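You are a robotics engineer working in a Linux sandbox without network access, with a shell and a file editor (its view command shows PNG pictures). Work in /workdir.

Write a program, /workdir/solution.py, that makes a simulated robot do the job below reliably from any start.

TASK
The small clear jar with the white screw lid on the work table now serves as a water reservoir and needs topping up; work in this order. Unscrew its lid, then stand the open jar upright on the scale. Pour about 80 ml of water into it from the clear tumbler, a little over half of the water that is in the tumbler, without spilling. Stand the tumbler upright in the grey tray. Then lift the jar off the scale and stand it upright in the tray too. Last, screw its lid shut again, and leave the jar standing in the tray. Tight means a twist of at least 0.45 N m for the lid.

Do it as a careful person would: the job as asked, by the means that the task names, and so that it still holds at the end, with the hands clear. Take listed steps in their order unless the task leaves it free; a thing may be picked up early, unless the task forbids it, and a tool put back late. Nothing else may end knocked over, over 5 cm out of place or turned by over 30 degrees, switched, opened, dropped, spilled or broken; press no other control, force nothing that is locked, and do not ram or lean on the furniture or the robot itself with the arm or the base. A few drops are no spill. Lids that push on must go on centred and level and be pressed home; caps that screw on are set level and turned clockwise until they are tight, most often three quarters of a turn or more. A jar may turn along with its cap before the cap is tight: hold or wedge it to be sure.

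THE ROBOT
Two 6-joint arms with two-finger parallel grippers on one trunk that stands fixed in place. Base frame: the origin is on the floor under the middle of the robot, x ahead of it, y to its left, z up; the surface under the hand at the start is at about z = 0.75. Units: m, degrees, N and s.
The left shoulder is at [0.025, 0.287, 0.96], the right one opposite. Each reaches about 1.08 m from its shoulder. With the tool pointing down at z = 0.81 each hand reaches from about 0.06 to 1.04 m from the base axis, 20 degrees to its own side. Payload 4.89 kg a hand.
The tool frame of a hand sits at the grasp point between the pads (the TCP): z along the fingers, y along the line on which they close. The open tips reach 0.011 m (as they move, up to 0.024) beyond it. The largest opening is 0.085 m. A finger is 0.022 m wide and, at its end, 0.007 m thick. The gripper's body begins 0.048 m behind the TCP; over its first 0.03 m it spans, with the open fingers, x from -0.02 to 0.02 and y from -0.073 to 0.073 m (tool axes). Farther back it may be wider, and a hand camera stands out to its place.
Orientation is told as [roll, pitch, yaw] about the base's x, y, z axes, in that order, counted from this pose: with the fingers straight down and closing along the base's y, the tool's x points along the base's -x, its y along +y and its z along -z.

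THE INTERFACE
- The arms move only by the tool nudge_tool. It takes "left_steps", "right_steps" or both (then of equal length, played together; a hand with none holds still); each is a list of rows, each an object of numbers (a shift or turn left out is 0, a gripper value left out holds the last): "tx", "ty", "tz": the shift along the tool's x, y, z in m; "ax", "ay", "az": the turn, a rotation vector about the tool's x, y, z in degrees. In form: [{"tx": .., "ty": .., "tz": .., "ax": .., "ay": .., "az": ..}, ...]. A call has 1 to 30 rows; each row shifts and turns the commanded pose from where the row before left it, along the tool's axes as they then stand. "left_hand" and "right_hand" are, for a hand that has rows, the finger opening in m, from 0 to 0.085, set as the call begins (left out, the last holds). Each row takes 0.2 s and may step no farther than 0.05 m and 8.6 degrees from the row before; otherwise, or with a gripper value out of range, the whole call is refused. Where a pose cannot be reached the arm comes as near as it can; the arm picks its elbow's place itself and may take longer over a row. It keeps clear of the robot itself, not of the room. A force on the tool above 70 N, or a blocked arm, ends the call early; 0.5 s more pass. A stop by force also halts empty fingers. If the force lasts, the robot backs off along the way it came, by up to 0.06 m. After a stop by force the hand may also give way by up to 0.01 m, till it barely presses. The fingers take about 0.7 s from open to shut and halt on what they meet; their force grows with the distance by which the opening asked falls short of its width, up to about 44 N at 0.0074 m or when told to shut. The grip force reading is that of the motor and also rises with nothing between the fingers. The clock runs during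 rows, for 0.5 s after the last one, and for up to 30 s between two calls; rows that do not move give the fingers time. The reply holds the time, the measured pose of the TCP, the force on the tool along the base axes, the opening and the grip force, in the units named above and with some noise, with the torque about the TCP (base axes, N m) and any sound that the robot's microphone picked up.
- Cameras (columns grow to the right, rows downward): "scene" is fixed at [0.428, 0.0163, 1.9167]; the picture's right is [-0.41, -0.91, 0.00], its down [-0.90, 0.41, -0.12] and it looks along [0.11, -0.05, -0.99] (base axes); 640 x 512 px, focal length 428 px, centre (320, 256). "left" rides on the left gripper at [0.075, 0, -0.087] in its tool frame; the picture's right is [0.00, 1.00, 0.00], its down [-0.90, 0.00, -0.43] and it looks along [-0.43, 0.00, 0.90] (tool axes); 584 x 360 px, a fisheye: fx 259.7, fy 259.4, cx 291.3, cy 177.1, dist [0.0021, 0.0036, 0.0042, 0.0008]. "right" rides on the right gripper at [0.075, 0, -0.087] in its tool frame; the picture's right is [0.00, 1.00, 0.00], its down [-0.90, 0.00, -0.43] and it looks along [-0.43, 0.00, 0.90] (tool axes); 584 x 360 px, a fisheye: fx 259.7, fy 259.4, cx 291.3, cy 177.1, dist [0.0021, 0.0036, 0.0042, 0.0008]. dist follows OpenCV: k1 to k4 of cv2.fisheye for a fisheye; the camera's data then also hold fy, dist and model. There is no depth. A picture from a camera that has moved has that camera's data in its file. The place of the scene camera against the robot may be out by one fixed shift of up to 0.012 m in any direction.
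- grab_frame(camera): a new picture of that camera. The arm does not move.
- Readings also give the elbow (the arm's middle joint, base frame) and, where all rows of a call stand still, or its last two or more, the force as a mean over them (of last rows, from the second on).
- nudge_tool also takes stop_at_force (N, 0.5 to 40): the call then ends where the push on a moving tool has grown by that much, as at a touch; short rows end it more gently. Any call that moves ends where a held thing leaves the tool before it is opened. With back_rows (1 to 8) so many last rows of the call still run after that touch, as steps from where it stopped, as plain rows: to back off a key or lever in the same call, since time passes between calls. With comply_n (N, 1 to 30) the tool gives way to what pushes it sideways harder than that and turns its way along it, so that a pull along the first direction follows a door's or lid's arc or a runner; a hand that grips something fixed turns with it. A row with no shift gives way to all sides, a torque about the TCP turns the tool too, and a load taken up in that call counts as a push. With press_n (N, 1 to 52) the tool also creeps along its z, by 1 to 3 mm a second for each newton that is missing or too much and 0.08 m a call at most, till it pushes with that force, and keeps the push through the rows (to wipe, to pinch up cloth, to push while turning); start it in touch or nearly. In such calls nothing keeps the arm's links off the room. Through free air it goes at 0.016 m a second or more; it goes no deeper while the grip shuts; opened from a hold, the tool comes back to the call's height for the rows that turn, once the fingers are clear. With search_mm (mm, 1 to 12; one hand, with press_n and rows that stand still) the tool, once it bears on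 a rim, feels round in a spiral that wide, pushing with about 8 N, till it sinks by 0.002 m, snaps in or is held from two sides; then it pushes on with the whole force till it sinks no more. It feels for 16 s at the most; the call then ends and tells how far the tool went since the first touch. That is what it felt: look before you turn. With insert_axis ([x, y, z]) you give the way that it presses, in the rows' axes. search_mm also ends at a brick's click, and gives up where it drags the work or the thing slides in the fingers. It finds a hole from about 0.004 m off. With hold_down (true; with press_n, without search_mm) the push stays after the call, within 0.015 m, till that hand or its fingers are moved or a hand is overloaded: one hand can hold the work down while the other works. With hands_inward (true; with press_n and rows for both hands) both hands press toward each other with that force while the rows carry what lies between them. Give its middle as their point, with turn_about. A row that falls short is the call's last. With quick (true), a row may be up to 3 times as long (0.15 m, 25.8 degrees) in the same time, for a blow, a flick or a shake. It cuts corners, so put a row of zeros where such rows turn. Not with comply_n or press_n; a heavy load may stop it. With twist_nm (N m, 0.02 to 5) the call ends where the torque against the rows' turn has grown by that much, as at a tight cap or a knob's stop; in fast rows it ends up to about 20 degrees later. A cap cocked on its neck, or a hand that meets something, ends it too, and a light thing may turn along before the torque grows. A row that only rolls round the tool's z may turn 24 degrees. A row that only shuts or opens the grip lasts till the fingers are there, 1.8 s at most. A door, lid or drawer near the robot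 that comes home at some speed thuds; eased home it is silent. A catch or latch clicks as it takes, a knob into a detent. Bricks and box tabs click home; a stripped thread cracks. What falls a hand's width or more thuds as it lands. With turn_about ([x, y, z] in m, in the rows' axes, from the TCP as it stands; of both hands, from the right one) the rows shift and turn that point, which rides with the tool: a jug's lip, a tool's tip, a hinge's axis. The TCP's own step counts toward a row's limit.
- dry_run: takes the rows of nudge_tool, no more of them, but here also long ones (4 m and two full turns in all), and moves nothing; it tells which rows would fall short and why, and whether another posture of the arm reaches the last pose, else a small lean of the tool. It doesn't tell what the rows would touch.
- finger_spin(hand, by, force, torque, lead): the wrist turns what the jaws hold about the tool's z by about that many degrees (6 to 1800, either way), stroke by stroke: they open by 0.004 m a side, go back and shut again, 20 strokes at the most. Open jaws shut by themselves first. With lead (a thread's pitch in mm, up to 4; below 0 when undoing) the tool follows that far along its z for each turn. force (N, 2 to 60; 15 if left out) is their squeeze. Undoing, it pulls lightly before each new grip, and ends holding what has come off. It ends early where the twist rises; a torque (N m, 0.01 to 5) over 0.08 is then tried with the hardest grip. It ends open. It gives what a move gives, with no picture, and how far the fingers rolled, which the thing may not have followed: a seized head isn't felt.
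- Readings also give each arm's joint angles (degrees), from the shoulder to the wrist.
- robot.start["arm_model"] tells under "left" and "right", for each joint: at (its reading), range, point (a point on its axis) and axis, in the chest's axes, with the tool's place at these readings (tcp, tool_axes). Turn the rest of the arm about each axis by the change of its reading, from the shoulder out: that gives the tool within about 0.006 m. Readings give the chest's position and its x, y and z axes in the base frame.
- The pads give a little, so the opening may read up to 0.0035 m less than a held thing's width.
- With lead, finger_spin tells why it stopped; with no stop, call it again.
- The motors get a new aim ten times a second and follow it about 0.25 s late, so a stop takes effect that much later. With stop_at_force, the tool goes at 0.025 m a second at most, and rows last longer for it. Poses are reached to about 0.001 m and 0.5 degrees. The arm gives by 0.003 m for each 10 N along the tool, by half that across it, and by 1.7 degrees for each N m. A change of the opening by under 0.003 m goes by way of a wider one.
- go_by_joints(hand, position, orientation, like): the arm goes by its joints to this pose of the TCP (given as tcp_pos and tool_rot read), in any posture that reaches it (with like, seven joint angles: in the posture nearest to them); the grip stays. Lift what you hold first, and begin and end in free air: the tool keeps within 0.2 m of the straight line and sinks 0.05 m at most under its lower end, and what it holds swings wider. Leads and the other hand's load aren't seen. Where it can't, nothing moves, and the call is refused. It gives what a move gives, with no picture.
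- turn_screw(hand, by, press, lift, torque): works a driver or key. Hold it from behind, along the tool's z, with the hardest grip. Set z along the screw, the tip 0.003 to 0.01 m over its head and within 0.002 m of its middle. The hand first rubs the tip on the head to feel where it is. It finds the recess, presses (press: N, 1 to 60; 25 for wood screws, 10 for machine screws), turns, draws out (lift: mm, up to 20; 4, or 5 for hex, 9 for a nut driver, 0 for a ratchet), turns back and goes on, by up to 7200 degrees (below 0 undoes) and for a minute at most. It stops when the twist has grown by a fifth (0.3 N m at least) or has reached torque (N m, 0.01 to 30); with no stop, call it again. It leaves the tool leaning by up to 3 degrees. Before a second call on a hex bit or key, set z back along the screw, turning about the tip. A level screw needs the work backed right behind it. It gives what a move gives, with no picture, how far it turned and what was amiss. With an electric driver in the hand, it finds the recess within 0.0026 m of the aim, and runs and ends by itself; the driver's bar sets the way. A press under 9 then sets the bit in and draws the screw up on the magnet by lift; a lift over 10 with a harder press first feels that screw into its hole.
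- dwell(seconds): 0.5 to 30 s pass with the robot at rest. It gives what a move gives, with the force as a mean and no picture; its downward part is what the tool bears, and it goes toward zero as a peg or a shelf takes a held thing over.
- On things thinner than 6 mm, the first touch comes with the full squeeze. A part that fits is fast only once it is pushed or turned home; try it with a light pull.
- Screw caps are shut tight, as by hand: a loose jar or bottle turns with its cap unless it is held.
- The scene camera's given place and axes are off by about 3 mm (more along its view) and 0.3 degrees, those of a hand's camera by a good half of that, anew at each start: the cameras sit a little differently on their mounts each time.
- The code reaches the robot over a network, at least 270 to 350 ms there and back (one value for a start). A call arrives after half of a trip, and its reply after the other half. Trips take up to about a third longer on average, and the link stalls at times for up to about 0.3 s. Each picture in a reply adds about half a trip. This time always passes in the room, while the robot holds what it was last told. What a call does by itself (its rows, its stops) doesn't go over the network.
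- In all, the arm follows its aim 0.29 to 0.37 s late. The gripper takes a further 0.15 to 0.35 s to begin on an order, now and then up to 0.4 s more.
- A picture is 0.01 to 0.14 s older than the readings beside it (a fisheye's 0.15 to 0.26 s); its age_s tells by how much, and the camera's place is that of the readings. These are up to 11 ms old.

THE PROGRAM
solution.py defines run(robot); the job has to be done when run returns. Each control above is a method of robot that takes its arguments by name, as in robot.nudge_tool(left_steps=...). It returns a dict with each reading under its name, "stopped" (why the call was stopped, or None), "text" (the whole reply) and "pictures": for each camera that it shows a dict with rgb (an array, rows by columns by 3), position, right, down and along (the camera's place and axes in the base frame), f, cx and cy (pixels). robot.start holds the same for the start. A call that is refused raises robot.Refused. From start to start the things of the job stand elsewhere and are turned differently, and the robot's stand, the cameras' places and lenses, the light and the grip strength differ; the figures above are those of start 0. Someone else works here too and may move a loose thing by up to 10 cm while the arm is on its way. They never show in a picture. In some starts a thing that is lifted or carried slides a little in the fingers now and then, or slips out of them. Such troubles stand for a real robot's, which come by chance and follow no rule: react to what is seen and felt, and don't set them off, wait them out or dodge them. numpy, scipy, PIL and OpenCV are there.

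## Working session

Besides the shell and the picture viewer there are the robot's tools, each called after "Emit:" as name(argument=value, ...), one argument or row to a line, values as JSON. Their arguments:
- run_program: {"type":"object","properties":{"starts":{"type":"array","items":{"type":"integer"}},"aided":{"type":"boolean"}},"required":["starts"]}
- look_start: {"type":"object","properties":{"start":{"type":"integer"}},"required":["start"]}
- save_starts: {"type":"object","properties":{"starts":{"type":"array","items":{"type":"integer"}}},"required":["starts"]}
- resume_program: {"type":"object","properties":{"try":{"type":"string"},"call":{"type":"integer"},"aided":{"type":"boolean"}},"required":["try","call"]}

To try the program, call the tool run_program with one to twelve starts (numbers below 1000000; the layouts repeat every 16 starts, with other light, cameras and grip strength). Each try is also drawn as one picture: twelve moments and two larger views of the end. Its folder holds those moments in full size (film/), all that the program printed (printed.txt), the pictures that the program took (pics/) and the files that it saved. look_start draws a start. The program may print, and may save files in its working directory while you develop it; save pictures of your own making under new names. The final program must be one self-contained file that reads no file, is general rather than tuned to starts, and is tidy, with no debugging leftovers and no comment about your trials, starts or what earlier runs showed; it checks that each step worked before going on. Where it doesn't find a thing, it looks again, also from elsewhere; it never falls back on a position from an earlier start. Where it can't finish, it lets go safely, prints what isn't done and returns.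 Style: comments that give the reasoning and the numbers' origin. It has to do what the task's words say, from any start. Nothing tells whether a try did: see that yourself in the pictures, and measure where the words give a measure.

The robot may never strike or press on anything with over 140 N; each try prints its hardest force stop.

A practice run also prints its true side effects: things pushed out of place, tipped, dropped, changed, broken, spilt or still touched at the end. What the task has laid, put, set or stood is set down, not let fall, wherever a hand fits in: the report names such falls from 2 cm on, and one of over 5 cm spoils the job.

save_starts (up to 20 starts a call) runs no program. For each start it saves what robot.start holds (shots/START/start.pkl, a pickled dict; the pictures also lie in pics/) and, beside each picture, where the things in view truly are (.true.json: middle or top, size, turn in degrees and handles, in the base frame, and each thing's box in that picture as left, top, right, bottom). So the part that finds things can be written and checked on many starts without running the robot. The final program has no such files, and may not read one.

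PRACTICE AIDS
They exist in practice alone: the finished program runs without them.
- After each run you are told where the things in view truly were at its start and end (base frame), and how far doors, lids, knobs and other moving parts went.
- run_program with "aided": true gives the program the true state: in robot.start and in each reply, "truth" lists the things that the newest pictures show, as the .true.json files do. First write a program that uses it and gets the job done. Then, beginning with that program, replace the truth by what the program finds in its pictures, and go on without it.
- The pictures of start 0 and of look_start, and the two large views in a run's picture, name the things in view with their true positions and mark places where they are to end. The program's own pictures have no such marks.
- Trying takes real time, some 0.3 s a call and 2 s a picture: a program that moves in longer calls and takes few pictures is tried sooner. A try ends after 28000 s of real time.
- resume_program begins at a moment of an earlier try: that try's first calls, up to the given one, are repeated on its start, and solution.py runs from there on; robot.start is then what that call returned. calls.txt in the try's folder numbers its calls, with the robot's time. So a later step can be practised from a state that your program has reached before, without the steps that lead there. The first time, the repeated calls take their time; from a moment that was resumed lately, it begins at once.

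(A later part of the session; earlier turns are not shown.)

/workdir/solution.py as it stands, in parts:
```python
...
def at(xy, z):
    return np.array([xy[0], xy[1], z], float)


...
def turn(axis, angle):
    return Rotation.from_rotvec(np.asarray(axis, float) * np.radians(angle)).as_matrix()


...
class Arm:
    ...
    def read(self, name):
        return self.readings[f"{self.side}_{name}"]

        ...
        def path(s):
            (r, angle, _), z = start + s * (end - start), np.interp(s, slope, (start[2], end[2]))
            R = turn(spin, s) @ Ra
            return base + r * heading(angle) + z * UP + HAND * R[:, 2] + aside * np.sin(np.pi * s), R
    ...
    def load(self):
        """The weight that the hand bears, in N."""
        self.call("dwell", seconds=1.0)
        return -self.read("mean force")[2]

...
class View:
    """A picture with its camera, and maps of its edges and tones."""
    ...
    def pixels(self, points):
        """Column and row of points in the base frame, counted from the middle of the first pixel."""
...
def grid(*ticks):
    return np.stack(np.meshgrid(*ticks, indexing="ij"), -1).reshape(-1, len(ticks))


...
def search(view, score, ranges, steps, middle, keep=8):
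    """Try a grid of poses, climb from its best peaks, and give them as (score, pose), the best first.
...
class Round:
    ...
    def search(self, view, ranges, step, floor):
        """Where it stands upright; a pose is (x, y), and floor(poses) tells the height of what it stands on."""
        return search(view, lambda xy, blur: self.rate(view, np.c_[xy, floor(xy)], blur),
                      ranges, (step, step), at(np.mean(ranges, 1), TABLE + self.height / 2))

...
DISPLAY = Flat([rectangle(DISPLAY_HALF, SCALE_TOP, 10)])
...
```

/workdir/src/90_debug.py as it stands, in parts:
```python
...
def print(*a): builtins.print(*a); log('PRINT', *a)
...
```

```bash
cd /workdir && sed -n 735,1130p solution.py
```

```text
        # to clear the table. The steeper holds are for a vessel that stands close to the robot.
        self.jar = Vessel("jar", SHUT_JAR, self.right, 0.0716,
                          {1: (0.078, 0.006), 7: (0.078, 0.006), 50: (0.088, 0.005)})
        self.tumbler = Vessel("tumbler", TUMBLER, self.left, 0.0763, {16: (0.052, 0.003), 45: (0.068, 0.005)})
        self.lid = Lid("lid", LID, self.left, 0.0607, (0, 15, 25, 35))
        self.flats = {}                           # (x, y, yaw) of SCALE and TRAY

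    # ---- what is where ----

    def loose(self, without=None):
        """The things whose own place is known; a lid that is on the jar has none."""
        return [t for t in (self.jar, self.tumbler, self.lid) if t is not without and t.place()[0] is not None]

    def on(self, flat, x, y, z):
        """A point given in the axes of the scale or the tray."""
        pose = self.flats[flat]
        return at(pose, z) + turn(UP, pose[2]) @ [x, y, 0.0]

    def floor(self, xy):
        """For each place, the height of what a thing stands on there."""
        z = np.full(len(xy), TABLE)
        for flat, half, height in ((SCALE, SCALE_HALF, SCALE_TOP), (TRAY, TRAY_HALF, TRAY_FLOOR)):
            local = (xy - self.flats[flat][:2]) @ turn(UP, self.flats[flat][2])[:2, :2]
            z[(np.abs(local) < half).all(1)] = height
        return z

    def footing(self, xy):
        return at(xy, self.floor(np.array([xy[:2]]))[0])

    def vacant(self, xy, without=None):
        """One round thing fits another's model fairly well, so no find may overlap a known thing."""
        return all(norm(xy - t.place()[0][:2]) > 0.055 or t.place()[0][2] > TABLE + 0.1 for t in self.loose(without))

    def scene(self):
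        return View(self.robot.grab_frame(camera="scene")["pictures"]["scene"])

    def hunt(self, name, find, ranges, step, enough, allowed, views=None):
        """Search with all cameras; if that fails, move the empty hands and search again."""
        for where in (None, (0.5, 0.4), (0.45, 0.2), (0.65, 0.25)):
            for arm in self.arms:
                if where and not arm.held:
                    p = at(where, 1.12) * arm.mirror * [1, -1, 1]
                    self.travel(arm, p, from_side(25 * arm.mirror[1], 40) if arm.flipped else from_above(0))
            views = views or [self.scene()] + [arm.look() for arm in self.arms]
            pose = locate(find, views, ranges, step, enough, allowed)
            if pose is not None:
                return pose
            views = None
        raise Trouble(f"the {name} is not to be seen standing on the table")

    def hunt_for(self, thing, ranges, views=None):
        xy = self.hunt(thing.name, partial(thing.model.search, floor=self.floor), ranges, 0.005,
                       2.8 * thing.model.sure, partial(self.vacant, without=thing), views)
        thing.foot = self.footing(xy)

    def sight(self, thing, view):
        """Find a standing thing in a close picture, up to 0.12 from where it was, and tell if it is there. A chance
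        fit just where it was is unlikely, so there a fainter outline will do, as in the shadow of the hand."""
        fits = [(score / 0.6 if norm(xy - thing.foot[:2]) < 0.004 else score, xy)
                for reach, step in ((0.008, 0.002), (0.12, 0.003))
                for score, xy in thing.model.search(view, near(thing.foot[:2], reach), step, self.floor)[:3]]
        score, xy = max((f for f in fits if self.vacant(f[1], thing)), key=lambda f: f[0], default=(0, None))
        if score > thing.model.sure:
            thing.foot = self.footing(xy)
        return score > thing.model.sure

    def check_scene(self):
        """Someone may have moved a thing since it was last seen. Believe so where the scene camera shows it clearly
        better elsewhere; its error of up to 0.016 is put right by a close look when the hand gets there."""
        view = self.scene()

        def moved(find, pose, step, sure):
            here = max((score for score, fit in find(view, near(pose, 0.016), 0.004) if norm((fit - pose)[:2]) < 0.02),
                       default=0)
            score, there = find(view, near(pose[:2], 0.12) + near(pose, 0.05)[2:], step)[0]
            return there if score > max(sure, here + 0.12) else None
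        for flat, pose in self.flats.items():
            there = moved(flat.search, pose, 0.012, 0.33)
            self.flats[flat] = pose if there is None else there
        for thing in self.loose():
            if thing.arm.held is not thing:
                find = partial(thing.model.search, floor=self.floor)
                there = moved(find, thing.foot[:2], 0.005, 1.5 * thing.model.sure)
                if there is not None and self.vacant(there, thing):
                    thing.foot = self.footing(there)

    def check_seat(self, thing):
        """See how the thing sits in the fingers now, and tell if it could be seen."""
        arm, model = thing.arm, HELD_LID if thing is self.lid else thing.model
        foot, score = model.search_held(arm.look(), *thing.place(), arm.p, arm.R)
        if score < 0.7 * model.sure:
            return False
        thing.sit(foot, thing.place()[1])
        return True

    def stands(self, thing):
        """Whether a thing that is still in the fingers would stay standing without them."""
        foot = thing.place()[0]
        under = self.floor(np.array([foot + 0.02 * heading(a) for a in range(0, 360, 45)])[:, :2])
        return (np.abs(under - foot[2]) < 0.008).all()

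    # ---- planning ----

    def tall(self, arm, without=None):
        """What an arm should stay well away from, as balls with a margin: the other arm and the round things."""
        other = self.left if arm is self.right else self.right
        return np.vstack([placed(other.present_shape(), np.zeros(3), margin=0.009)]
                         + [t.balls(*t.place(), 0.003 if t is self.lid else 0.008)
                            for t in self.loose(without) if t is not arm.held])

    def low(self):
        """What it may pass closely over: the scale and the tray's rim."""
        if len(self.flats) < 2:
            return np.array([[0, 0, 0, 0.0]])
        top = grid(*[np.arange(0.01 - half, half - 0.009, 0.018) for half in SCALE_HALF], [SCALE_TOP - 0.011], [0.013])
        x, y = TRAY_HALF - 0.003
        corners = np.array([[x, y, 1], [x, -y, 1], [-x, -y, 1], [-x, y, 1]]) * [1, 1, TRAY_RIM - 0.003]
        rim = np.vstack([rod(corners[k - 1], corners[k], 0.005, 22) for k in range(4)])
        return np.vstack([placed(balls, at(self.flats[flat], 0), turn(UP, self.flats[flat][2]))
                          for flat, balls in ((SCALE, top), (TRAY, rim))])

    def courses(self, arm, p, R, heights):
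        """The heights and sideways bulges to try for a way, the lowest and straightest first. A load goes round what
        is in its way rather than over it, so that it would not fall far, and round the scale's tare button, which
        it would press if it slipped within 0.055 of it."""
        if not arm.held:
            return sorted(product(heights, (0, 0.1, -0.1)), key=lambda course: course[0] + abs(course[1]))

        def over_button(bulge):
            path, button = arm.swing(arm.p, arm.R, p, R, bulge), self.on(SCALE, DISPLAY_X, BUTTON_Y, 0)
            return any(norm((path(s)[0] - button)[:2]) < 0.055 for s in np.linspace(0, 1, 25))
        return product(heights, sorted((0, 0.05, -0.05, 0.1, -0.1, 0.15, -0.15, 0.2, -0.2), key=over_button))

    def way(self, arm, p, R, without=None):
        """The best clear way to a pose as three paths, up, across and down; or None."""
        obstacles, here, axes = np.vstack([self.tall(arm, without), self.low()]), arm.p, arm.R
        load = placed(arm.held.balls(*arm.held.place()), -here @ axes, axes.T) if arm.held else np.zeros((0, 4))

        def room(p, R):
            shape = arm.shape(p, R, arm.width, bend=3)
            return -1.0 if shape is None else gap(np.vstack([shape, placed(load, p, R)]), obstacles)

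        def clear(path, least):
            return all(room(*path(s)) > least for s in np.linspace(0, 1, 1 + pieces(path, 0.015, 5))[1:])

        def lowest(p, R):
            """The TCP's height at which hand and load are over the clutter."""
            balls = placed(np.vstack([hand_balls(arm.width), load]), p, R)
            return p[2] + CARRY - (balls[:, 2] - balls[:, 3]).min()
        # Both ends may lie within a margin, as where a thing stands; the way must not go deeper into it.
        at_start, at_end = (np.clip(room(*pose), -0.01, 0) - 0.001 for pose in ((here, axes), (p, R)))
        for z, bulge in self.courses(arm, p, R, np.arange(max(lowest(here, axes), lowest(p, R)), 1.3, 0.04)):
            a, b = at(here, max(z, here[2])), at(p, max(z, p[2]))
            up, across, down = straight(here, axes, a, axes), arm.swing(a, axes, b, R, bulge), straight(b, R, p, R)
            if clear(across, 0) and clear(up, at_start) and clear(down, at_end):
                return up, across, down
        return None

    def grips(self, thing, foot, slant, azimuths=None):
        """The hand's axes that can take or leave a thing at foot. First come those with most room round the hand
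        and in the elbow, and with the wrist farthest from its singular line."""
        arm, tall, low = thing.arm, self.tall(thing.arm, thing), self.low()
        rated = []
        for R in (thing.axes(azimuth, slant) for azimuth in azimuths or thing.azimuths):
            points = [thing.grip_point(foot, R) + shift for shift in [0.04 * UP] + thing.approach(R)]
            shapes = list(takewhile(lambda shape: shape is not None, (arm.shape(p, R) for p in points)))
            if len(shapes) < len(points):
                continue
            room, joints = gap(np.vstack(shapes), tall), np.array([arm.solve(p, R, arm.flipped)[0] for p in points])
            if room > 0 and gap(np.vstack(shapes), low) > 0:
                rated.append((1000 * min(room, 0.03) + min(160 - joints[:, 2].max(), joints[:, 2].min(), 30)
                              - 0.15 * abs(abs(joints[-1, 4]) - 90) - 0.02 * abs(joints[-1, 5]), R))
        return [R for _, R in sorted(rated, key=lambda grip: -grip[0])]

    def best_grip(self, thing, foot, slant=None):
        return next(iter(self.grips(thing, foot, thing.slant if slant is None else slant)), None)

    # ---- moves ----

    def clear_way(self, arm, p, R, without=None):
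        way = self.way(arm, p, R, without)
        if way is None:
            raise Trouble(f"the {arm.side} arm has no clear way")
        return way

    def travel(self, arm, p, R, without=None):
        stopped = arm.follow(*self.clear_way(arm, p, R, without))
        if stopped and arm.held:
            raise Slipped(arm.held)
        if stopped or norm(arm.p - p) > 0.02:
            raise Trouble(f"the {arm.side} arm was stopped on its way")

    def carry(self, thing, foot, R):
        """Bring the held thing to hang upright at foot. A vessel that slides in the fingers lands on the table while
        they still hold its top, and dragged on it would tip or push things away. So it goes low, slowly and by feel:
        the hand must bear over half of the empty jar's 1.8 N, and stops at a push of 0.5 N, since 1 N moves the tray.
        After a stop it goes on 6 mm higher than before."""
        arm = thing.arm
        if thing is self.lid:
            return self.travel(arm, *thing.carried_to(foot, R))
        for _ in range(8):
            up, across, down = self.clear_way(arm, *thing.carried_to(foot, R))
            arm.follow(up, step=0.015)
            if arm.load() > 1 and not arm.follow(across, down, step=0.02, stop_at_force=0.5) and arm.load() > 1:
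                return None
            if not self.check_seat(thing) and arm.load() < 1:
                thing.sit(self.footing(thing.place()[0]))
            if self.stands(thing):
                raise Slipped(thing)
            arm.move(arm.p + (max(CARRY - thing.place()[0][2], 0) + 0.006) * UP, step=0.015)
        raise Trouble(f"the {thing.name} keeps meeting something on its way")

    def make_way(self, arm):
        """Take an empty hand to where it is in nobody's way."""
        self.travel(arm, *arm.rest(arm.flipped))

    def take_posture(self, arm, flipped):
        if arm.flipped != flipped:
            self.make_way(arm)
            arm.change_posture()

    def close_on(self, thing, foot):
        """Shut the fingers and tell if they hold the thing. They bring it to their middle."""
        arm = thing.arm
        arm.grip(0.0)
        if abs(arm.width - thing.width) > 0.004:
            arm.grip(OPEN)
            return False
        thing.sit(foot - arm.R[:, 1] * ((foot - arm.p) @ arm.R[:, 1]))
        return True

    def reach_round(self, thing, R, stages):
        """Bring the open fingers round a standing thing, looking at each stage whether it is still there."""
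        arm = thing.arm
        for k in stages:
            aim = thing.foot
            p = thing.grip_point(aim, R) + thing.approach(R)[k]
            if k == 0:
                self.travel(arm, p, R)
            elif k == 1:
                arm.move(p, R)
            elif norm(p - arm.p) > 0.003:
                arm.move(p, R, **(dict(step=0.005, stop_at_force=5) if thing is self.lid else dict(step=0.012)))
            seen = self.sight(thing, arm.look())
            # The open fingers have 4 mm to spare on each side of the tumbler.
            if not seen or norm(thing.foot - aim) > (0.025, 0.008, 0.003)[k]:
                if k == 2:
                    arm.move(arm.p + thing.approach(R)[1], step=0.012)
                if not seen:
                    self.travel(arm, at(arm.p, max(arm.p[2], 1.0)), arm.R, without=thing)
                    self.hunt_for(thing, near(thing.foot[:2], 0.2))
                return False
        arm.settle(thing.grip_point(thing.foot, R), R, 0.0015)
        return True

    def choose_grip(self, thing, slants):
        for slant in slants:
            for R in self.grips(thing, thing.foot, slant)[:18:2]:
                if self.way(thing.arm, thing.grip_point(thing.foot, R) + thing.approach(R)[0], R):
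                    thing.slant = slant
                    return R
        raise Trouble(f"there is no room to take the {thing.name}")

    def take(self, thing, slants=None):
        arm = thing.arm
        if arm.held is thing:
            return
        self.take_posture(arm, thing.flipped)
        for _ in range(6):
            already_round = norm(thing.grip_point(thing.foot, arm.R) - arm.p) < 0.006
            R = arm.R if already_round else self.choose_grip(thing, slants or thing.slants)
            if self.reach_round(thing, R, (2,) if already_round else (0, 1, 2)):
                if self.close_on(thing, thing.foot):
                    return
                arm.move(arm.p + thing.approach(R)[1], step=0.012)
        raise Trouble(f"the {thing.name} could not be gripped")

    def stand(self, thing, where, R, on_arrival=None):
        """Carry the held thing to where(misses) and set it down there by feel; the fingers stay shut. on_arrival gets
        a picture taken over the place, and may correct it."""
        arm = thing.arm
        if R is None:
            raise Trouble(f"there is no room to set the {thing.name} down")
        for misses in range(4):
            self.carry(thing, at(where(misses), CARRY), R)
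            if on_arrival:
                on_arrival(arm.look())
            foot = where(misses)
            arm.settle(*thing.carried_to(at(foot, CARRY), R), 0.002)
            touched = (arm.touch((foot[2] + 0.005 - thing.place()[0][2]) * UP, force=5, step=0.004)
                       or arm.touch(-0.024 * UP))
            # Met too early or too late, it has either slid in the fingers or come down on an edge.
            if abs(thing.place()[0][2] - foot[2]) > 0.004:
                self.check_seat(thing)
            if touched and self.stands(thing):
                thing.foot = self.footing(thing.place()[0])
                return
        raise Slipped(thing)

    def release(self, thing, leave=True):
        arm = thing.arm
        thing.foot, arm.held = self.footing(thing.place()[0]), None
        arm.grip(OPEN)
        if leave:
            arm.move(arm.p + (0.08 * UP if thing is self.lid else thing.approach(arm.R)[1]), step=0.015)
        elif norm(thing.grip_point(thing.foot, arm.R) - arm.p) > 0.004:
            arm.move(thing.grip_point(thing.foot, arm.R), step=0.012)

    def put(self, thing, where, R, on_arrival=None, leave=True):
        """Stand it there, let go and see that it does stand there. Gives that picture."""
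        self.stand(thing, where, R, on_arrival)
        self.release(thing, leave)
        view = thing.arm.look()
        if not self.sight(thing, view) or thing.foot[2] != where(0)[2]:
            raise Slipped(thing)
        return view

    def lower_and_release(self, thing):
        """Whatever still hangs in the fingers is let down till it meets something, so that it does not fall."""
        arm = thing.arm
        if arm.held is thing:
            thing.foot, arm.held = thing.place()[0], None
            arm.grip(0.0)
            hand = placed(hand_balls(arm.width), arm.p, arm.R)
            depth = (hand[:, 2] - hand[:, 3]).min() - TABLE - 0.002
            if arm.width > 0.01 and depth > 0:
                arm.touch(-depth * UP, step=0.003)
            self.release(thing)


# ----------------------------------------------------------------------------------------------------------------
# The job
# ----------------------------------------------------------------------------------------------------------------

WANTED, ENOUGH = 80, 72               # g of water: asked for, and within a tenth of that
BRIMMING, PER_DEGREE = 48.3, 4.8      # the tilt at which the water reaches the tumbler's lip; g for each degree more
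READY = 42.0                          # the tilt at which the tumbler waits over the jar
HOVER = 0.03                          # the lid comes and goes this far over its seat, 0.021 over the neck
TIGHT = 0.7                           # N m: well over the 0.45 asked for, and no more than the lid had at first


class Job(Hands):
    """The steps. Each can be run again after a slip, and goes on from what is done by then."""

    def __init__(self, robot):
        super().__init__(robot)
        self.bare = None                          # spots on the table with nothing on them
        self.lid_is_loose = False
        self.tare, self.brimming = None, BRIMMING

    def survey(self):
        """Each thing is sought where a hand can work with it, the scale with its display toward the robot."""
        pictures = self.robot.start["pictures"]
        views = [View(pictures["scene"])]
        for arm in self.arms:
            arm.mount = camera_mount(pictures[arm.side], arm.p, arm.R)
            views.append(View(pictures[arm.side], arm.p + arm.R @ arm.mount))
        self.bare = bare_spots(views, grid(np.arange(0.38, 0.63, 0.02), np.arange(-0.26, 0.35, 0.02)))
        ranges = [(0.5, 1.08), (-0.3, 0.35), (-90, 90)]
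        tray = self.hunt("tray", TRAY.search, ranges, 0.012, 0.7, lambda pose: True, views)
        scale = self.hunt("scale", SCALE.search, ranges, 0.012, 0.7, lambda pose: norm((pose - tray)[:2]) > 0.15, views)
        self.flats = {TRAY: np.r_[tray[:2], (tray[2] + 90) % 180 - 90], SCALE: scale}
        for thing in (self.jar, self.tumbler):
            self.hunt_for(thing, [(0.32, 0.8), (-0.55, 0.4)], views)

    def spots(self, home):
        """The bare spots that are a hand's width from all that stands on the table, the nearest to home first."""
        self.check_scene()
        feet = [at(xy, TABLE) for xy in self.bare if self.footing(xy)[2] == TABLE
                and all(norm(xy - t.place()[0][:2]) > 0.14 for t in self.loose() if t.arm.held is not t)]
        return sorted(feet, key=lambda foot: norm(foot[:2] - home))

    def take_for_work(self, thing, home, will_do):
        """Take a vessel so that will_do(foot, R). If it stands too close to the robot or to another thing for that,
        first move it to a bare spot near home."""
        self.take(thing)
        if will_do(thing.foot, thing.arm.R):
            return
        for foot in self.spots(home)[:60:3]:
            R = self.best_grip(thing, foot)
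            if R is not None and any(will_do(foot, self.best_grip(thing, foot, slant)) for slant in thing.slants[:-1]):
                self.stand(thing, lambda _: foot, R)
                if thing.has_slid() or not will_do(thing.foot, thing.arm.R):
                    self.release(thing)
                    self.take(thing)
                return
        raise Trouble(f"there is no room to work with the {thing.name}")

    # ---- the lid ----

    def strokes(self, foot, obstacles):
        """How the left hand can turn the lid of a jar at foot: the lean and the two end azimuths of its longest
        stroke, a degree of lean counting as 0.7 of stroke. The stroke's length comes first in the result."""
        best = -np.inf, None
        for lean in self.lid.slants:
            first = None
```

```bash
cd /workdir && sed -n 1130,1542p solution.py
```

```text
            first = None
            for azimuth in Lid.azimuths:
                R = from_above(azimuth, lean)
                p = self.lid.grip_point(foot + LID_LOOSE * UP, R)
                shape, lifted = self.left.shape(p, R, 0.074, bend=16), self.left.shape(p + HOVER * UP, R, bend=5)
                free = shape is not None and lifted is not None and gap(shape, obstacles) > 0
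                first = None if not free else azimuth if first is None else first
                if first is not None and azimuth - first >= 30 and azimuth - first - 0.7 * lean > best[0]:
                    best = azimuth - first - 0.7 * lean, (lean, first, azimuth)
        return best

    def strokes_if(self, foot, R):
        """The same, were the right hand to hold the jar at foot with the axes R."""
        shape = None if R is None else self.right.shape(self.jar.grip_point(foot, R), R, self.jar.width)
        if shape is None:
            return -np.inf, None
        return self.strokes(foot, np.vstack([placed(shape, np.zeros(3), margin=0.009),
                                             self.tumbler.balls(*self.tumbler.place(), 0.008)]))

    def planned_strokes(self):
        plan = self.strokes(self.jar.place()[0], self.tall(self.left, self.jar))[1]
        if plan is None:
            raise Trouble("the left hand has no room to turn the lid")
        return plan

    def grip_lid(self, bottom, R):
        """Shut the left hand, which is open round the lid or over it, on the lid that is on the jar."""
        p = self.lid.grip_point(bottom, R)
        if norm(p - self.left.p) > 0.005:
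            self.left.move(p, R, step=0.012)
        self.left.settle(p, R)
        if not self.close_on(self.lid, bottom):
            raise Slipped(self.lid)

    def next_stroke(self, azimuth, lean):
        """Let go of the lid, swing round it to this azimuth and take it again."""
        bottom, self.left.held = self.lid.place()[0], None
        self.left.grip(0.073)
        p, R = self.left.p, self.left.R
        back = azimuth - self.azimuth()
        self.left.follow(lambda s: (p, turn(UP, s * back) @ R), spin=8.4)
        self.grip_lid(at(self.jar.place()[0], bottom[2]), from_above(azimuth, lean))

    def azimuth(self):
        """That of the left hand while it works from above."""
        return (bearing(self.left.R[:, 1]) + 120) % 360 - 210

    def lid_on_jar(self):
        """Where the right hand's camera sees the lid's lower edge on the jar, or None if the jar is open. The lid
        scores over 0.4, the bare neck under 0.15."""
        view, top = self.right.look(), self.jar.place()[0] + 0.112 * UP
        ranges = near(top[:2], 0.012) + [(top[2] - 0.009, top[2] + 0.009)]
        score, bottom = search(view, partial(LID.rate, view), ranges, (0.0015,) * 3, top)[0]
        return bottom if score > 0.22 else None

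    def reach_for_lid(self, bottom, R):
        self.lid.foot = None
        self.travel(self.left, self.lid.grip_point(bottom, R) + HOVER * UP, R)
        self.grip_lid(bottom, R)

    def undo(self, lean, low, high):
        """Turn the held lid anticlockwise till a light pull takes it off the held jar."""
        left, turned = self.left, 0
        # The thread is three quarters of a turn long; three turns allow for fingers that slide on the lid.
        while turned < 1080:
            self.lid_is_loose |= turned > 300
            if self.lid_is_loose:
                before = left.p
                if not left.touch(0.008 * UP, force=7, step=0.002):
                    left.move(before + HOVER * UP, step=0.008)
                    return
                left.move(before)
            if self.azimuth() > low + 5:
                self.next_stroke(low, lean)
            # It breaks away within 15 degrees, and is given time for that.
            gently = 0 if turned else 15
            left.follow(left.screw(self.jar.place()[0], gently), spin=2.5)
            left.follow(left.screw(self.jar.place()[0], high - low - gently), spin=8.4)
            turned += high - low
        raise Trouble("the lid does not come off")

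    def lay_lid_aside(self):
        """On a bare spot on the left, out of the way of the right arm. Gives a picture of it there."""
        plans = ((foot, self.best_grip(self.lid, foot)) for foot in self.spots((0.48, 0.2)))
        foot, R = next((plan for plan in plans if plan[1] is not None), (None, None))
        return self.put(self.lid, lambda _: foot, R)

    def find_fallen_lid(self):
        """It may have bounced some way. It may also lie on the right hand, which lets it down by going away."""
        centre, self.lid.foot = (self.left.p if self.lid.foot is None else self.lid.foot), None
        if norm((self.right.p - self.jar.foot)[:2]) < JAR_R:
            self.release(self.jar)
        self.make_way(self.right)
        self.hunt_for(self.lid, near(centre[:2], 0.25))

    def turn_lid_over(self):
        """The right hand takes the held lid from the side, between the left hand's fingers, and rolls over with it.
        Its last joint allows 170 degrees, so the left hand comes back leaning by the 10 that are missing."""
        left, right, lid = self.left, self.right, self.lid
        self.carry(lid, at((0.58, -0.05), TABLE + 0.16), from_above(-45))     # the right camera swings 0.1 below it
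        middle, R = lid.place()[0] + LID_H / 2 * UP, from_side(45, 0)
        p, back = middle - 0.01 * R[:, 2], middle - 0.1 * R[:, 2]
        rolled, lean = turn(R[:, 2], 170) @ R, turn(R[:, 2], -10)
        again = middle + lean @ (left.p - middle), lean @ left.R
        self.travel(right, back, R)
        right.move(p, R, step=0.012)
        right.grip(0.0)
        left.held, lid.foot = None, None
        left.grip(0.075)
        left.move(left.p + 0.1 * UP)
        right.move(p, rolled)
        left.move(*again, step=0.012)
        left.grip(0.0)
        right.grip(OPEN)
        right.move(back, step=0.015)
        right.move(back, R)
        left.held = lid
        self.make_way(right)

    def recover_lid(self):
        """Lay a fallen lid aside, right way up, and take hold of the jar again. Upside down it shows the thread in
        its far wall, which is under 0.15 blank; the top that would hide it is over 0.8."""
        lid = self.lid
        self.find_fallen_lid()
        for upside_down in (False, True, True):
            self.take(lid)
            if upside_down:
                self.turn_lid_over()
            view = self.lay_lid_aside()
            far_wall = 0.028 * np.array([[heading(bearing(lid.foot - view.eye) + a) for a in range(-50, 51, 20)]])
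            if view.tone("blank", lid.foot + 0.009 * UP + far_wall, 0.8).mean() > 0.45:
                lid.model = LID
                return self.take(self.jar)
        raise Trouble("the lid keeps lying upside down")

    def open_jar(self):
        if not self.lid_is_loose:
            if self.left.p[1] < 0.3:
                self.make_way(self.left)
            self.take_for_work(self.jar, (0.55, -0.1), lambda foot, R: self.strokes_if(foot, R)[0] >= 100)
        bottom = self.lid_on_jar()
        if bottom is None and not self.lid_is_loose:
            raise Slipped(self.jar)
        if bottom is not None:
            lean, low, high = self.planned_strokes()
            self.lid.slant = lean
            self.reach_for_lid(bottom, from_above(low, lean))
            self.undo(lean, low, high)
        self.jar.model = OPEN_JAR
        if self.left.held:
            self.lay_lid_aside()
            self.lid.model = LID
        else:
            self.find_fallen_lid()

    # ---- the water ----

    def jar_to_scale(self):
        self.take_posture(self.left, True)
        self.take(self.jar)
        pan = self.on(SCALE, PAN_X, 0, SCALE_TOP)
        self.put(self.jar, lambda _: pan, self.best_grip(self.jar, pan))

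    def weigh(self):
        """Read the scale with the right hand's camera, from the right, where the left hand never comes. None if
        it can be read from none of three places."""
        pose = np.r_[self.on(SCALE, DISPLAY_X, 0, 0)[:2], self.flats[SCALE][2]]
        for azimuth, dip in ((50, 20), (35, 30), (65, 30)):
            p, R = at(pose, SCALE_TOP + 0.047) - 0.04 * heading(azimuth), from_side(azimuth, dip)
            if norm(self.right.p - p) > 0.005:
                if not self.way(self.right, p, R):
                    continue
                self.travel(self.right, p, R)
            grams = read_display(self.right.look(), pose)
            if grams is not None:
                return grams
        return None

    def pouring_pose(self, azimuth, tilt, past=-0.004, over=None):
        """The left hand's pose with the tumbler tilted, and its lip past the middle of the jar's mouth and over it.
        It tilts 50 degrees to the right of the fingers, which keeps the wrist off the table and the camera off the
        jar. The stream carries up to 0.02 forward, so the lip stays a little short of the middle, and it is as low
        as lets the wall clear the neck by 6 mm."""
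        if over is None:
            over = 0.006 + (NECK_R + past) / np.tan(np.radians(tilt))
        toward = heading(azimuth - 50)
        p, R = self.tumbler.carried_to(-TUMBLER_H * UP - TUMBLER_R * toward, from_side(azimuth, self.tumbler.slant))
        tip = turn(np.cross(UP, toward), tilt)
        return self.jar.foot + (JAR_H + over) * UP + past * toward + tip @ p, tip @ R

    def tilting(self, azimuth):
        """The path from upright beside the jar to ready over it."""
        return lambda s: self.pouring_pose(azimuth, READY * s, -0.055 + 0.051 * s ** 1.5, 0.05 - 0.018 * s ** 3)

    def dip(self, azimuth, grams):
        """Tip the tumbler and bring it back so that about grams run out. A trickle clings to the glass and a gush
        shoots past the jar, so the flow is started and cut briskly and held at about 50 g a second between: 2 degrees
        a row, with the tilt 5.7 degrees ahead of what has run out. The least that goes over cleanly is 10 g."""
        def ramp(a, b, step):
            return np.linspace(a, b, 1 + int(np.ceil(abs(b - a) / step)))[1:]
        knee = self.brimming + 8
        peak = max(knee, self.brimming + 5.7 + grams / PER_DEGREE)
        tilts = np.r_[ramp(READY, knee, 7.5), ramp(knee, peak, 2.1), ramp(peak, READY, 8)]
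        self.brimming = peak - 5.7
        self.left.play(rows_through([(self.left.p, self.left.R)] + [self.pouring_pose(azimuth, t) for t in tilts]))

    def fill(self, azimuth, grams, width):
        """Dip the tumbler, which is ready over the jar, till the scale has gained enough; it now shows grams. The
        first dip is meant to give all of it. Tells if the tumbler stayed put in the fingers, which had this width:
        it is tapered, so sliding down by 6 mm parts them by 0.5 mm."""
        for _ in range(3):
            if self.left.width > width + 0.0005:
                return False
            if self.brimming == BRIMMING:
                self.tare = grams
                self.dip(azimuth, WANTED)
            # With less than half of it in the jar the water has gone astray, and more would only follow it.
            elif None not in (grams, self.tare) and WANTED / 2 < grams - self.tare < ENOUGH:
                self.dip(azimuth, min(WANTED - (grams - self.tare), 25))
            else:
                break
            grams = self.weigh()
        print("The scale could not be read; the water was measured by the tilt alone." if None in (grams, self.tare)
              else f"Poured {grams - self.tare} ml of {WANTED}.")
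        return True

    def pour(self):
        left, tumbler = self.left, self.tumbler
        self.make_way(self.right)
        self.take_for_work(tumbler, (0.52, 0.12), lambda foot, R: R is not None and dip_of(R) < 20)
        self.check_scene()
        azimuth = next((a for a in (-35, -45, -25, -55, -15) if all(
            left.shape(*pose) is not None for pose in (self.tilting(a)(0), self.pouring_pose(a, 78)))), None)
        if azimuth is None:
            raise Trouble("the left hand cannot pour into the jar where it stands")
        beside = at(self.jar.foot - 0.14 * heading(azimuth - 50), CARRY), from_side(azimuth, tumbler.slant)
        self.carry(tumbler, *beside)
        grams = self.weigh()
        if not self.sight(self.jar, self.right.look()) or self.jar.foot[2] != SCALE_TOP:
            self.jar_to_scale()
            grams = self.weigh()
        if self.check_seat(tumbler) and not tumbler.has_slid():
            tilting, width = self.tilting(azimuth), left.width
            try:
                left.follow(straight(left.p, left.R, *tilting(0)), tilting, step=0.015, spin=5)
                left.settle(*tilting(1), 0.0015)
                if self.fill(azimuth, grams, width):
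                    return
            finally:
                left.follow(straight(left.p, left.R, *tilting(1)), lambda s: tilting(1 - s),
                            straight(*tilting(0), *tumbler.carried_to(*beside)), step=0.015, spin=5)
        # It has slid, and is put back to be taken anew: here it might come down on the edge of the scale.
        self.make_way(self.right)
        self.stand(tumbler, lambda _: tumbler.foot, self.best_grip(tumbler, tumbler.foot))
        raise Slipped(tumbler)

    # ---- the tray ----

    def sight_tray(self, view):
        """Correct its place from close by. The hand hides over half of it there, which lowers the score as much."""
        score, pose = TRAY.search(view, near(self.flats[TRAY], 0.018), 0.003)[0]
        if score > 0.15:
            self.flats[TRAY] = pose

    def in_tray(self, across, along, misses):
        """A place in the tray; each time that a vessel comes down on the rim, it lies farther in."""
        return self.on(TRAY, across + 0.008 * misses, along - np.sign(along) * 0.005 * misses, TRAY_FLOOR)

    def seen_in_tray(self, thing):
        """See from above that the tray is under it."""
        self.check_scene()
        return self.footing(thing.foot)[2] == TRAY_FLOOR

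    def tumbler_to_tray(self):
        """It goes to the tray's left end, 0.013 from the rim, which leaves most room for the work on the jar."""
        self.take(self.tumbler)
        self.check_scene()
        where = partial(self.in_tray, -0.02, 0.072)
        self.sight_tray(self.put(self.tumbler, where, self.best_grip(self.tumbler, where(0)), self.sight_tray))
        self.make_way(self.left)
        if not self.seen_in_tray(self.tumbler):
            raise Slipped(self.tumbler)

    def jar_to_tray(self):
        """It goes along the tray's near side, 0.010 from the rim, to where the left hand gets the longest strokes.
        Only if the right arm reaches none of these places does it go closely into the corner."""
        self.take_posture(self.left, False)
        self.take(self.jar, self.jar.slants[:2])
        self.check_scene()
        plans = []
        for across, along, penalty in ((-0.031, -0.035, 0), (-0.031, -0.055, 0), (-0.031, -0.075, 0),
                                       (-0.037, -0.082, 360)):
            where = partial(self.in_tray, across, along)
            for R in self.grips(self.jar, where(0), self.jar.slant, (30, 33, 36, 40, 45)):
                plans.append((self.strokes_if(where(0), R)[0] - penalty, where, R))
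        _, where, R = max(plans, key=lambda plan: plan[0], default=(0, None, None))
        self.put(self.jar, where, R, leave=False)
        if not self.seen_in_tray(self.jar):
            raise Slipped(self.jar)

    def lay_lid_on(self, R):
        """Bring the held lid down over the neck. It drops on only within 1.5 mm; off that it stays on the rim,
        9 mm higher, and the hand then feels round for the neck."""
        left, lid = self.left, self.lid
        for _ in range(3):
            self.carry(lid, self.jar.place()[0] + (LID_LOOSE + HOVER) * UP, R)
            self.check_seat(lid)
            self.check_seat(self.jar)
            foot, axis = self.jar.place()
            over = lid.carried_to(foot + (JAR_H + 0.004) * axis, R)
            left.move(*over, step=0.01)
            left.settle(*over, 0.0006)
            if left.touch(-0.02 * UP, force=4):
                # Fingertips that have come to reach below the lid's edge would clamp the jar's neck as well.
                if lid.has_slid(0.005):
                    raise Slipped(lid)
                if lid.place()[0][2] - self.jar.foot[2] > LID_LOOSE + 0.003:
                    left.play([{}], press_n=8, search_mm=4, insert_axis=(-UP @ left.R).tolist())
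                if lid.place()[0][2] - self.jar.foot[2] < LID_LOOSE + 0.003:
                    return
            left.move(left.p + 0.02 * UP, step=0.008)
        raise Trouble("the lid does not go over the neck")

    def tighten(self, lean, low, high):
        """Turn the lid clockwise, briskly till the twist rises, then by degrees: from there it grows by 0.03 N m a
        degree. Gives the twist at which it is tight, or None."""
        left, turned, near_end = self.left, 0, False
        while turned < 720:
            start, centre = self.azimuth(), self.jar.place()[0]
            if start - low < 8:
                self.next_stroke(high, lean)
                continue
            if near_end:
                left.follow(left.screw(centre, -np.clip((TIGHT + 0.05 - left.twist) / 0.04, 3, 8)), spin=3)
                if left.twist > TIGHT - 0.05:
                    return left.twist
                near_end = left.twist > 0.1
            else:
                near_end = left.follow(left.screw(centre, low - start), spin=6, twist_nm=0.25) is not None
            turned += max(start - self.azimuth(), 20)
        return None

    def shut_jar(self):
        """A lid that has gone on askew gets stiff while it still sits high; it is then undone and laid on anew."""
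        left, lid, jar = self.left, self.lid, self.jar
        bottom = self.lid_on_jar()
        if bottom is None and lid.model is FALLEN_LID and not left.held:
            self.recover_lid()
        lean, low, high = self.planned_strokes()
        R = from_above(high, lean)
        if bottom is None:
            self.take(lid, [lean])
        self.take(jar)
        for again in range(3):
            if bottom is not None:
                self.reach_for_lid(bottom, R)
            if again:
                self.undo(lean, low, high)
            if again or bottom is None or bottom[2] - jar.foot[2] > LID_LOOSE + 0.003:
                self.lay_lid_on(R)
            twist = self.tighten(lean, low, high)
            left.held, lid.foot = None, None
            left.grip(0.076)
            left.move(left.p + HOVER * UP, step=0.012)
            self.make_way(left)
            bottom = self.lid_on_jar()
            if bottom is None:
                raise Slipped(lid)
            if twist and bottom[2] - jar.foot[2] < (LID_SHUT + LID_LOOSE) / 2:
                print(f"The lid is tight at {twist:.2f} N m.")
                jar.model = SHUT_JAR
                return
        raise Trouble("the lid does not get tight")

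    def leave_jar(self):
        self.release(self.jar)
        stands = self.sight(self.jar, self.right.look())
        self.make_way(self.right)
        if not (self.seen_in_tray(self.jar) and stands):
            raise Trouble("the jar is not seen standing in the tray")

    # ---- the whole ----

    def attempt(self, step):
        for _ in range(10):
            try:
                return step()
            except Slipped as slip:
                print(f"The {slip.args[0].name} has slipped or shifted; taking it again.")
                self.lower_and_release(slip.args[0])
                if slip.args[0] is self.lid:
                    self.lid.model = FALLEN_LID
        raise Trouble("things keep slipping from the fingers")

    def run(self):
        steps = {"find the things": self.survey, "unscrew the lid": self.open_jar,
                 "stand the jar on the scale": self.jar_to_scale, "pour the water": self.pour,
                 "stand the tumbler in the tray": self.tumbler_to_tray, "stand the jar in the tray": self.jar_to_tray,
                 "screw the lid shut": self.shut_jar, "leave the jar in the tray": self.leave_jar}
        for k, step in enumerate(steps.values()):
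            try:
                self.attempt(step)
            except (Trouble, self.robot.Refused) as trouble:
                print(f"Stopped: {trouble}. Not done: {', '.join(list(steps)[k:])}.")
                for arm in self.arms:
                    if arm.held:
                        self.lower_and_release(arm.held)
                return
        print("Done.")


def run(robot):
    Job(robot).run()
```

```bash
cd /workdir && cat > dev/disp.py <<'E'
"""Rectified crops of the scale's display from the right camera's close pictures of each try."""
import sys,glob,json,cv2,numpy as np,re
sys.path.insert(0,'/workdir')
import solution as S
from PIL import Image
rows=[]
for d in sorted(glob.glob('/workdir/runs/%s_*/'%sys.argv[1])):
    ims=[]
    for f in sorted(glob.glob(d+'pics/*_right.png')):
        c=json.load(open(f[:-4]+'.json'))
        p=np.array(c['position']); al=np.array(c['along'])
        if not(0.83<p[2]<0.95 and al[2]<-0.68): continue
        c['rgb']=np.array(Image.open(f).convert('RGB'))
        v=S.View(c)
        g=p+al*(S.SCALE_TOP-p[2])/al[2]
        sc,pose=S.DISPLAY.search(v,[(g[0]-.06,g[0]+.06),(g[1]-.06,g[1]+.06),(-4,4)],0.004)[0]
        if sc<0.5: continue
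        G=S.grid(np.linspace(.016,-.016,64),np.linspace(.036,-.036,144),[0.])
        P=S.at(pose,S.SCALE_TOP)+G@S.turn(S.UP,pose[2]).T
        u,w=v.pixels(P.reshape(64,144,3))
        ims.append(cv2.remap(c['rgb'][...,::-1].copy(),np.float32(u),np.float32(w),cv2.INTER_CUBIC))
    lab=np.zeros((64,260,3),np.uint8)
    t=re.findall(r'Poured (\d+)',open(d+'printed.txt').read())
    cv2.putText(lab,d.split('start')[-1][:-1]+' said '+','.join(t),(4,40),0,0.7,(0,255,255),2)
    ims=(ims+[np.zeros((64,144,3),np.uint8)]*4)[:4]
    rows.append(np.hstack([lab]+ims))
cv2.imwrite('/workdir/dev/a.png',np.vstack(rows))
E
python dev/disp.py 044; rm -rf __pycache__
```

```text
(no output)
```

View /workdir/dev/a.png

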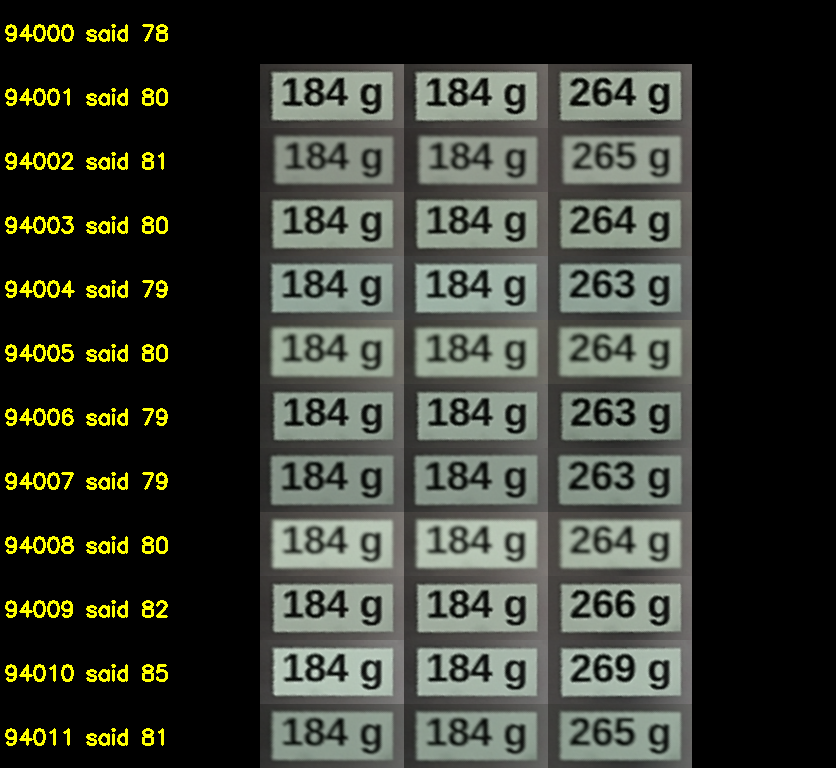

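```bash
cd /workdir && python - <<'E'
import glob,json,cv2,numpy as np
for f in sorted(glob.glob('runs/044_start94000/pics/*_right.png')):
    c=json.load(open(f[:-4]+'.json')); print(f[-13:],np.round(c['position'],3),np.round(c['along'],2))
for r in ('94007','94010'):
    print(r,[f.split('/')[-1][:-4] for f in sorted(glob.glob('runs/044_start%s/pics/*.png'%r))][-34:])
E
```

```text
000_right.png [ 0.546 -0.452  1.243] [ 0.43  0.   -0.9 ]
007_right.png [ 0.379 -0.325  1.004] [ 0.7  -0.56 -0.45]
010_right.png [ 0.379 -0.324  0.92 ] [ 0.69 -0.57 -0.44]
012_right.png [ 0.433 -0.368  0.905] [ 0.69 -0.56 -0.45]
025_right.png [ 0.447 -0.095  0.905] [ 0.89 -0.05 -0.45]
066_right.png [ 0.582 -0.012  0.938] [ 0.8   0.41 -0.45]
084_right.png [ 0.562 -0.011  0.915] [ 0.45  0.53 -0.72]
085_right.png [ 0.562 -0.011  0.915] [ 0.45  0.53 -0.72]
090_right.png [ 0.562 -0.012  0.915] [ 0.45  0.53 -0.72]
109_right.png [ 0.585 -0.01   1.024] [ 0.79  0.41 -0.45]
112_right.png [ 0.585 -0.01   0.936] [ 0.8   0.4  -0.44]
114_right.png [0.646 0.022 0.922] [ 0.8   0.4  -0.45]
125_right.png [0.844 0.037 0.909] [ 0.63  0.63 -0.45]
127_right.png [0.844 0.037 0.909] [ 0.63  0.63 -0.45]
137_right.png [0.844 0.037 0.909] [ 0.63  0.63 -0.45]
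141_right.png [0.843 0.037 0.909] [ 0.63  0.63 -0.45]
158_right.png [0.843 0.038 0.909] [ 0.64  0.63 -0.45]
161_right.png [ 0.792 -0.012  0.925] [ 0.64  0.63 -0.45]
94007 ['115_left', '123_left', '125_scene', '129_right', '131_right', '134_right', '137_scene', '146_right', '147_scene', '148_right', '150_left', '152_left', '154_left', '158_right', '164_right', '169_scene', '170_left', '171_right', '173_left', '175_left', '177_left', '179_scene', '185_left', '188_right', '190_right', '192_right', '195_left', '197_left', '199_left', '204_left', '205_right', '224_right', '227_right', '229_scene']
94010 ['015_right', '032_scene', '040_left', '049_right', '060_right', '064_left', '067_left', '069_left', '071_scene', '078_right', '079_right', '080_left', '084_right', '086_scene', '092_left', '099_left', '101_scene', '105_right', '108_right', '110_right', '113_scene', '122_right', '123_scene', '124_right', '126_left', '128_left', '130_left', '133_right', '136_left', '137_right', '147_right', '170_right', '173_right', '175_scene']
```

```bash
cd /workdir && python - <<'E'
import cv2,numpy as np
def g(r,n):
    im=cv2.imread(f'runs/044_start{r}/pics/{n}.png'); im=cv2.resize(im,(584,360)) if 'scene' not in n else cv2.resize(im[60:420,28:612],(584,360))
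    cv2.putText(im,f'{r} {n}',(5,20),0,0.7,(0,255,255),2); return im
ims=[g(94000,'084_right'),g(94000,'090_right'),g(94007,'154_left'),g(94007,'158_right'),g(94007,'164_right'),g(94007,'169_scene'),g(94010,'130_left'),g(94010,'133_right'),g(94010,'136_left'),g(94010,'137_right'),g(94010,'147_right'),g(94010,'170_right')]
cv2.imwrite('dev/a.png',np.vstack([np.hstack(ims[i:i+3]) for i in range(0,12,3)]))
E
```

```text
(no output)
```

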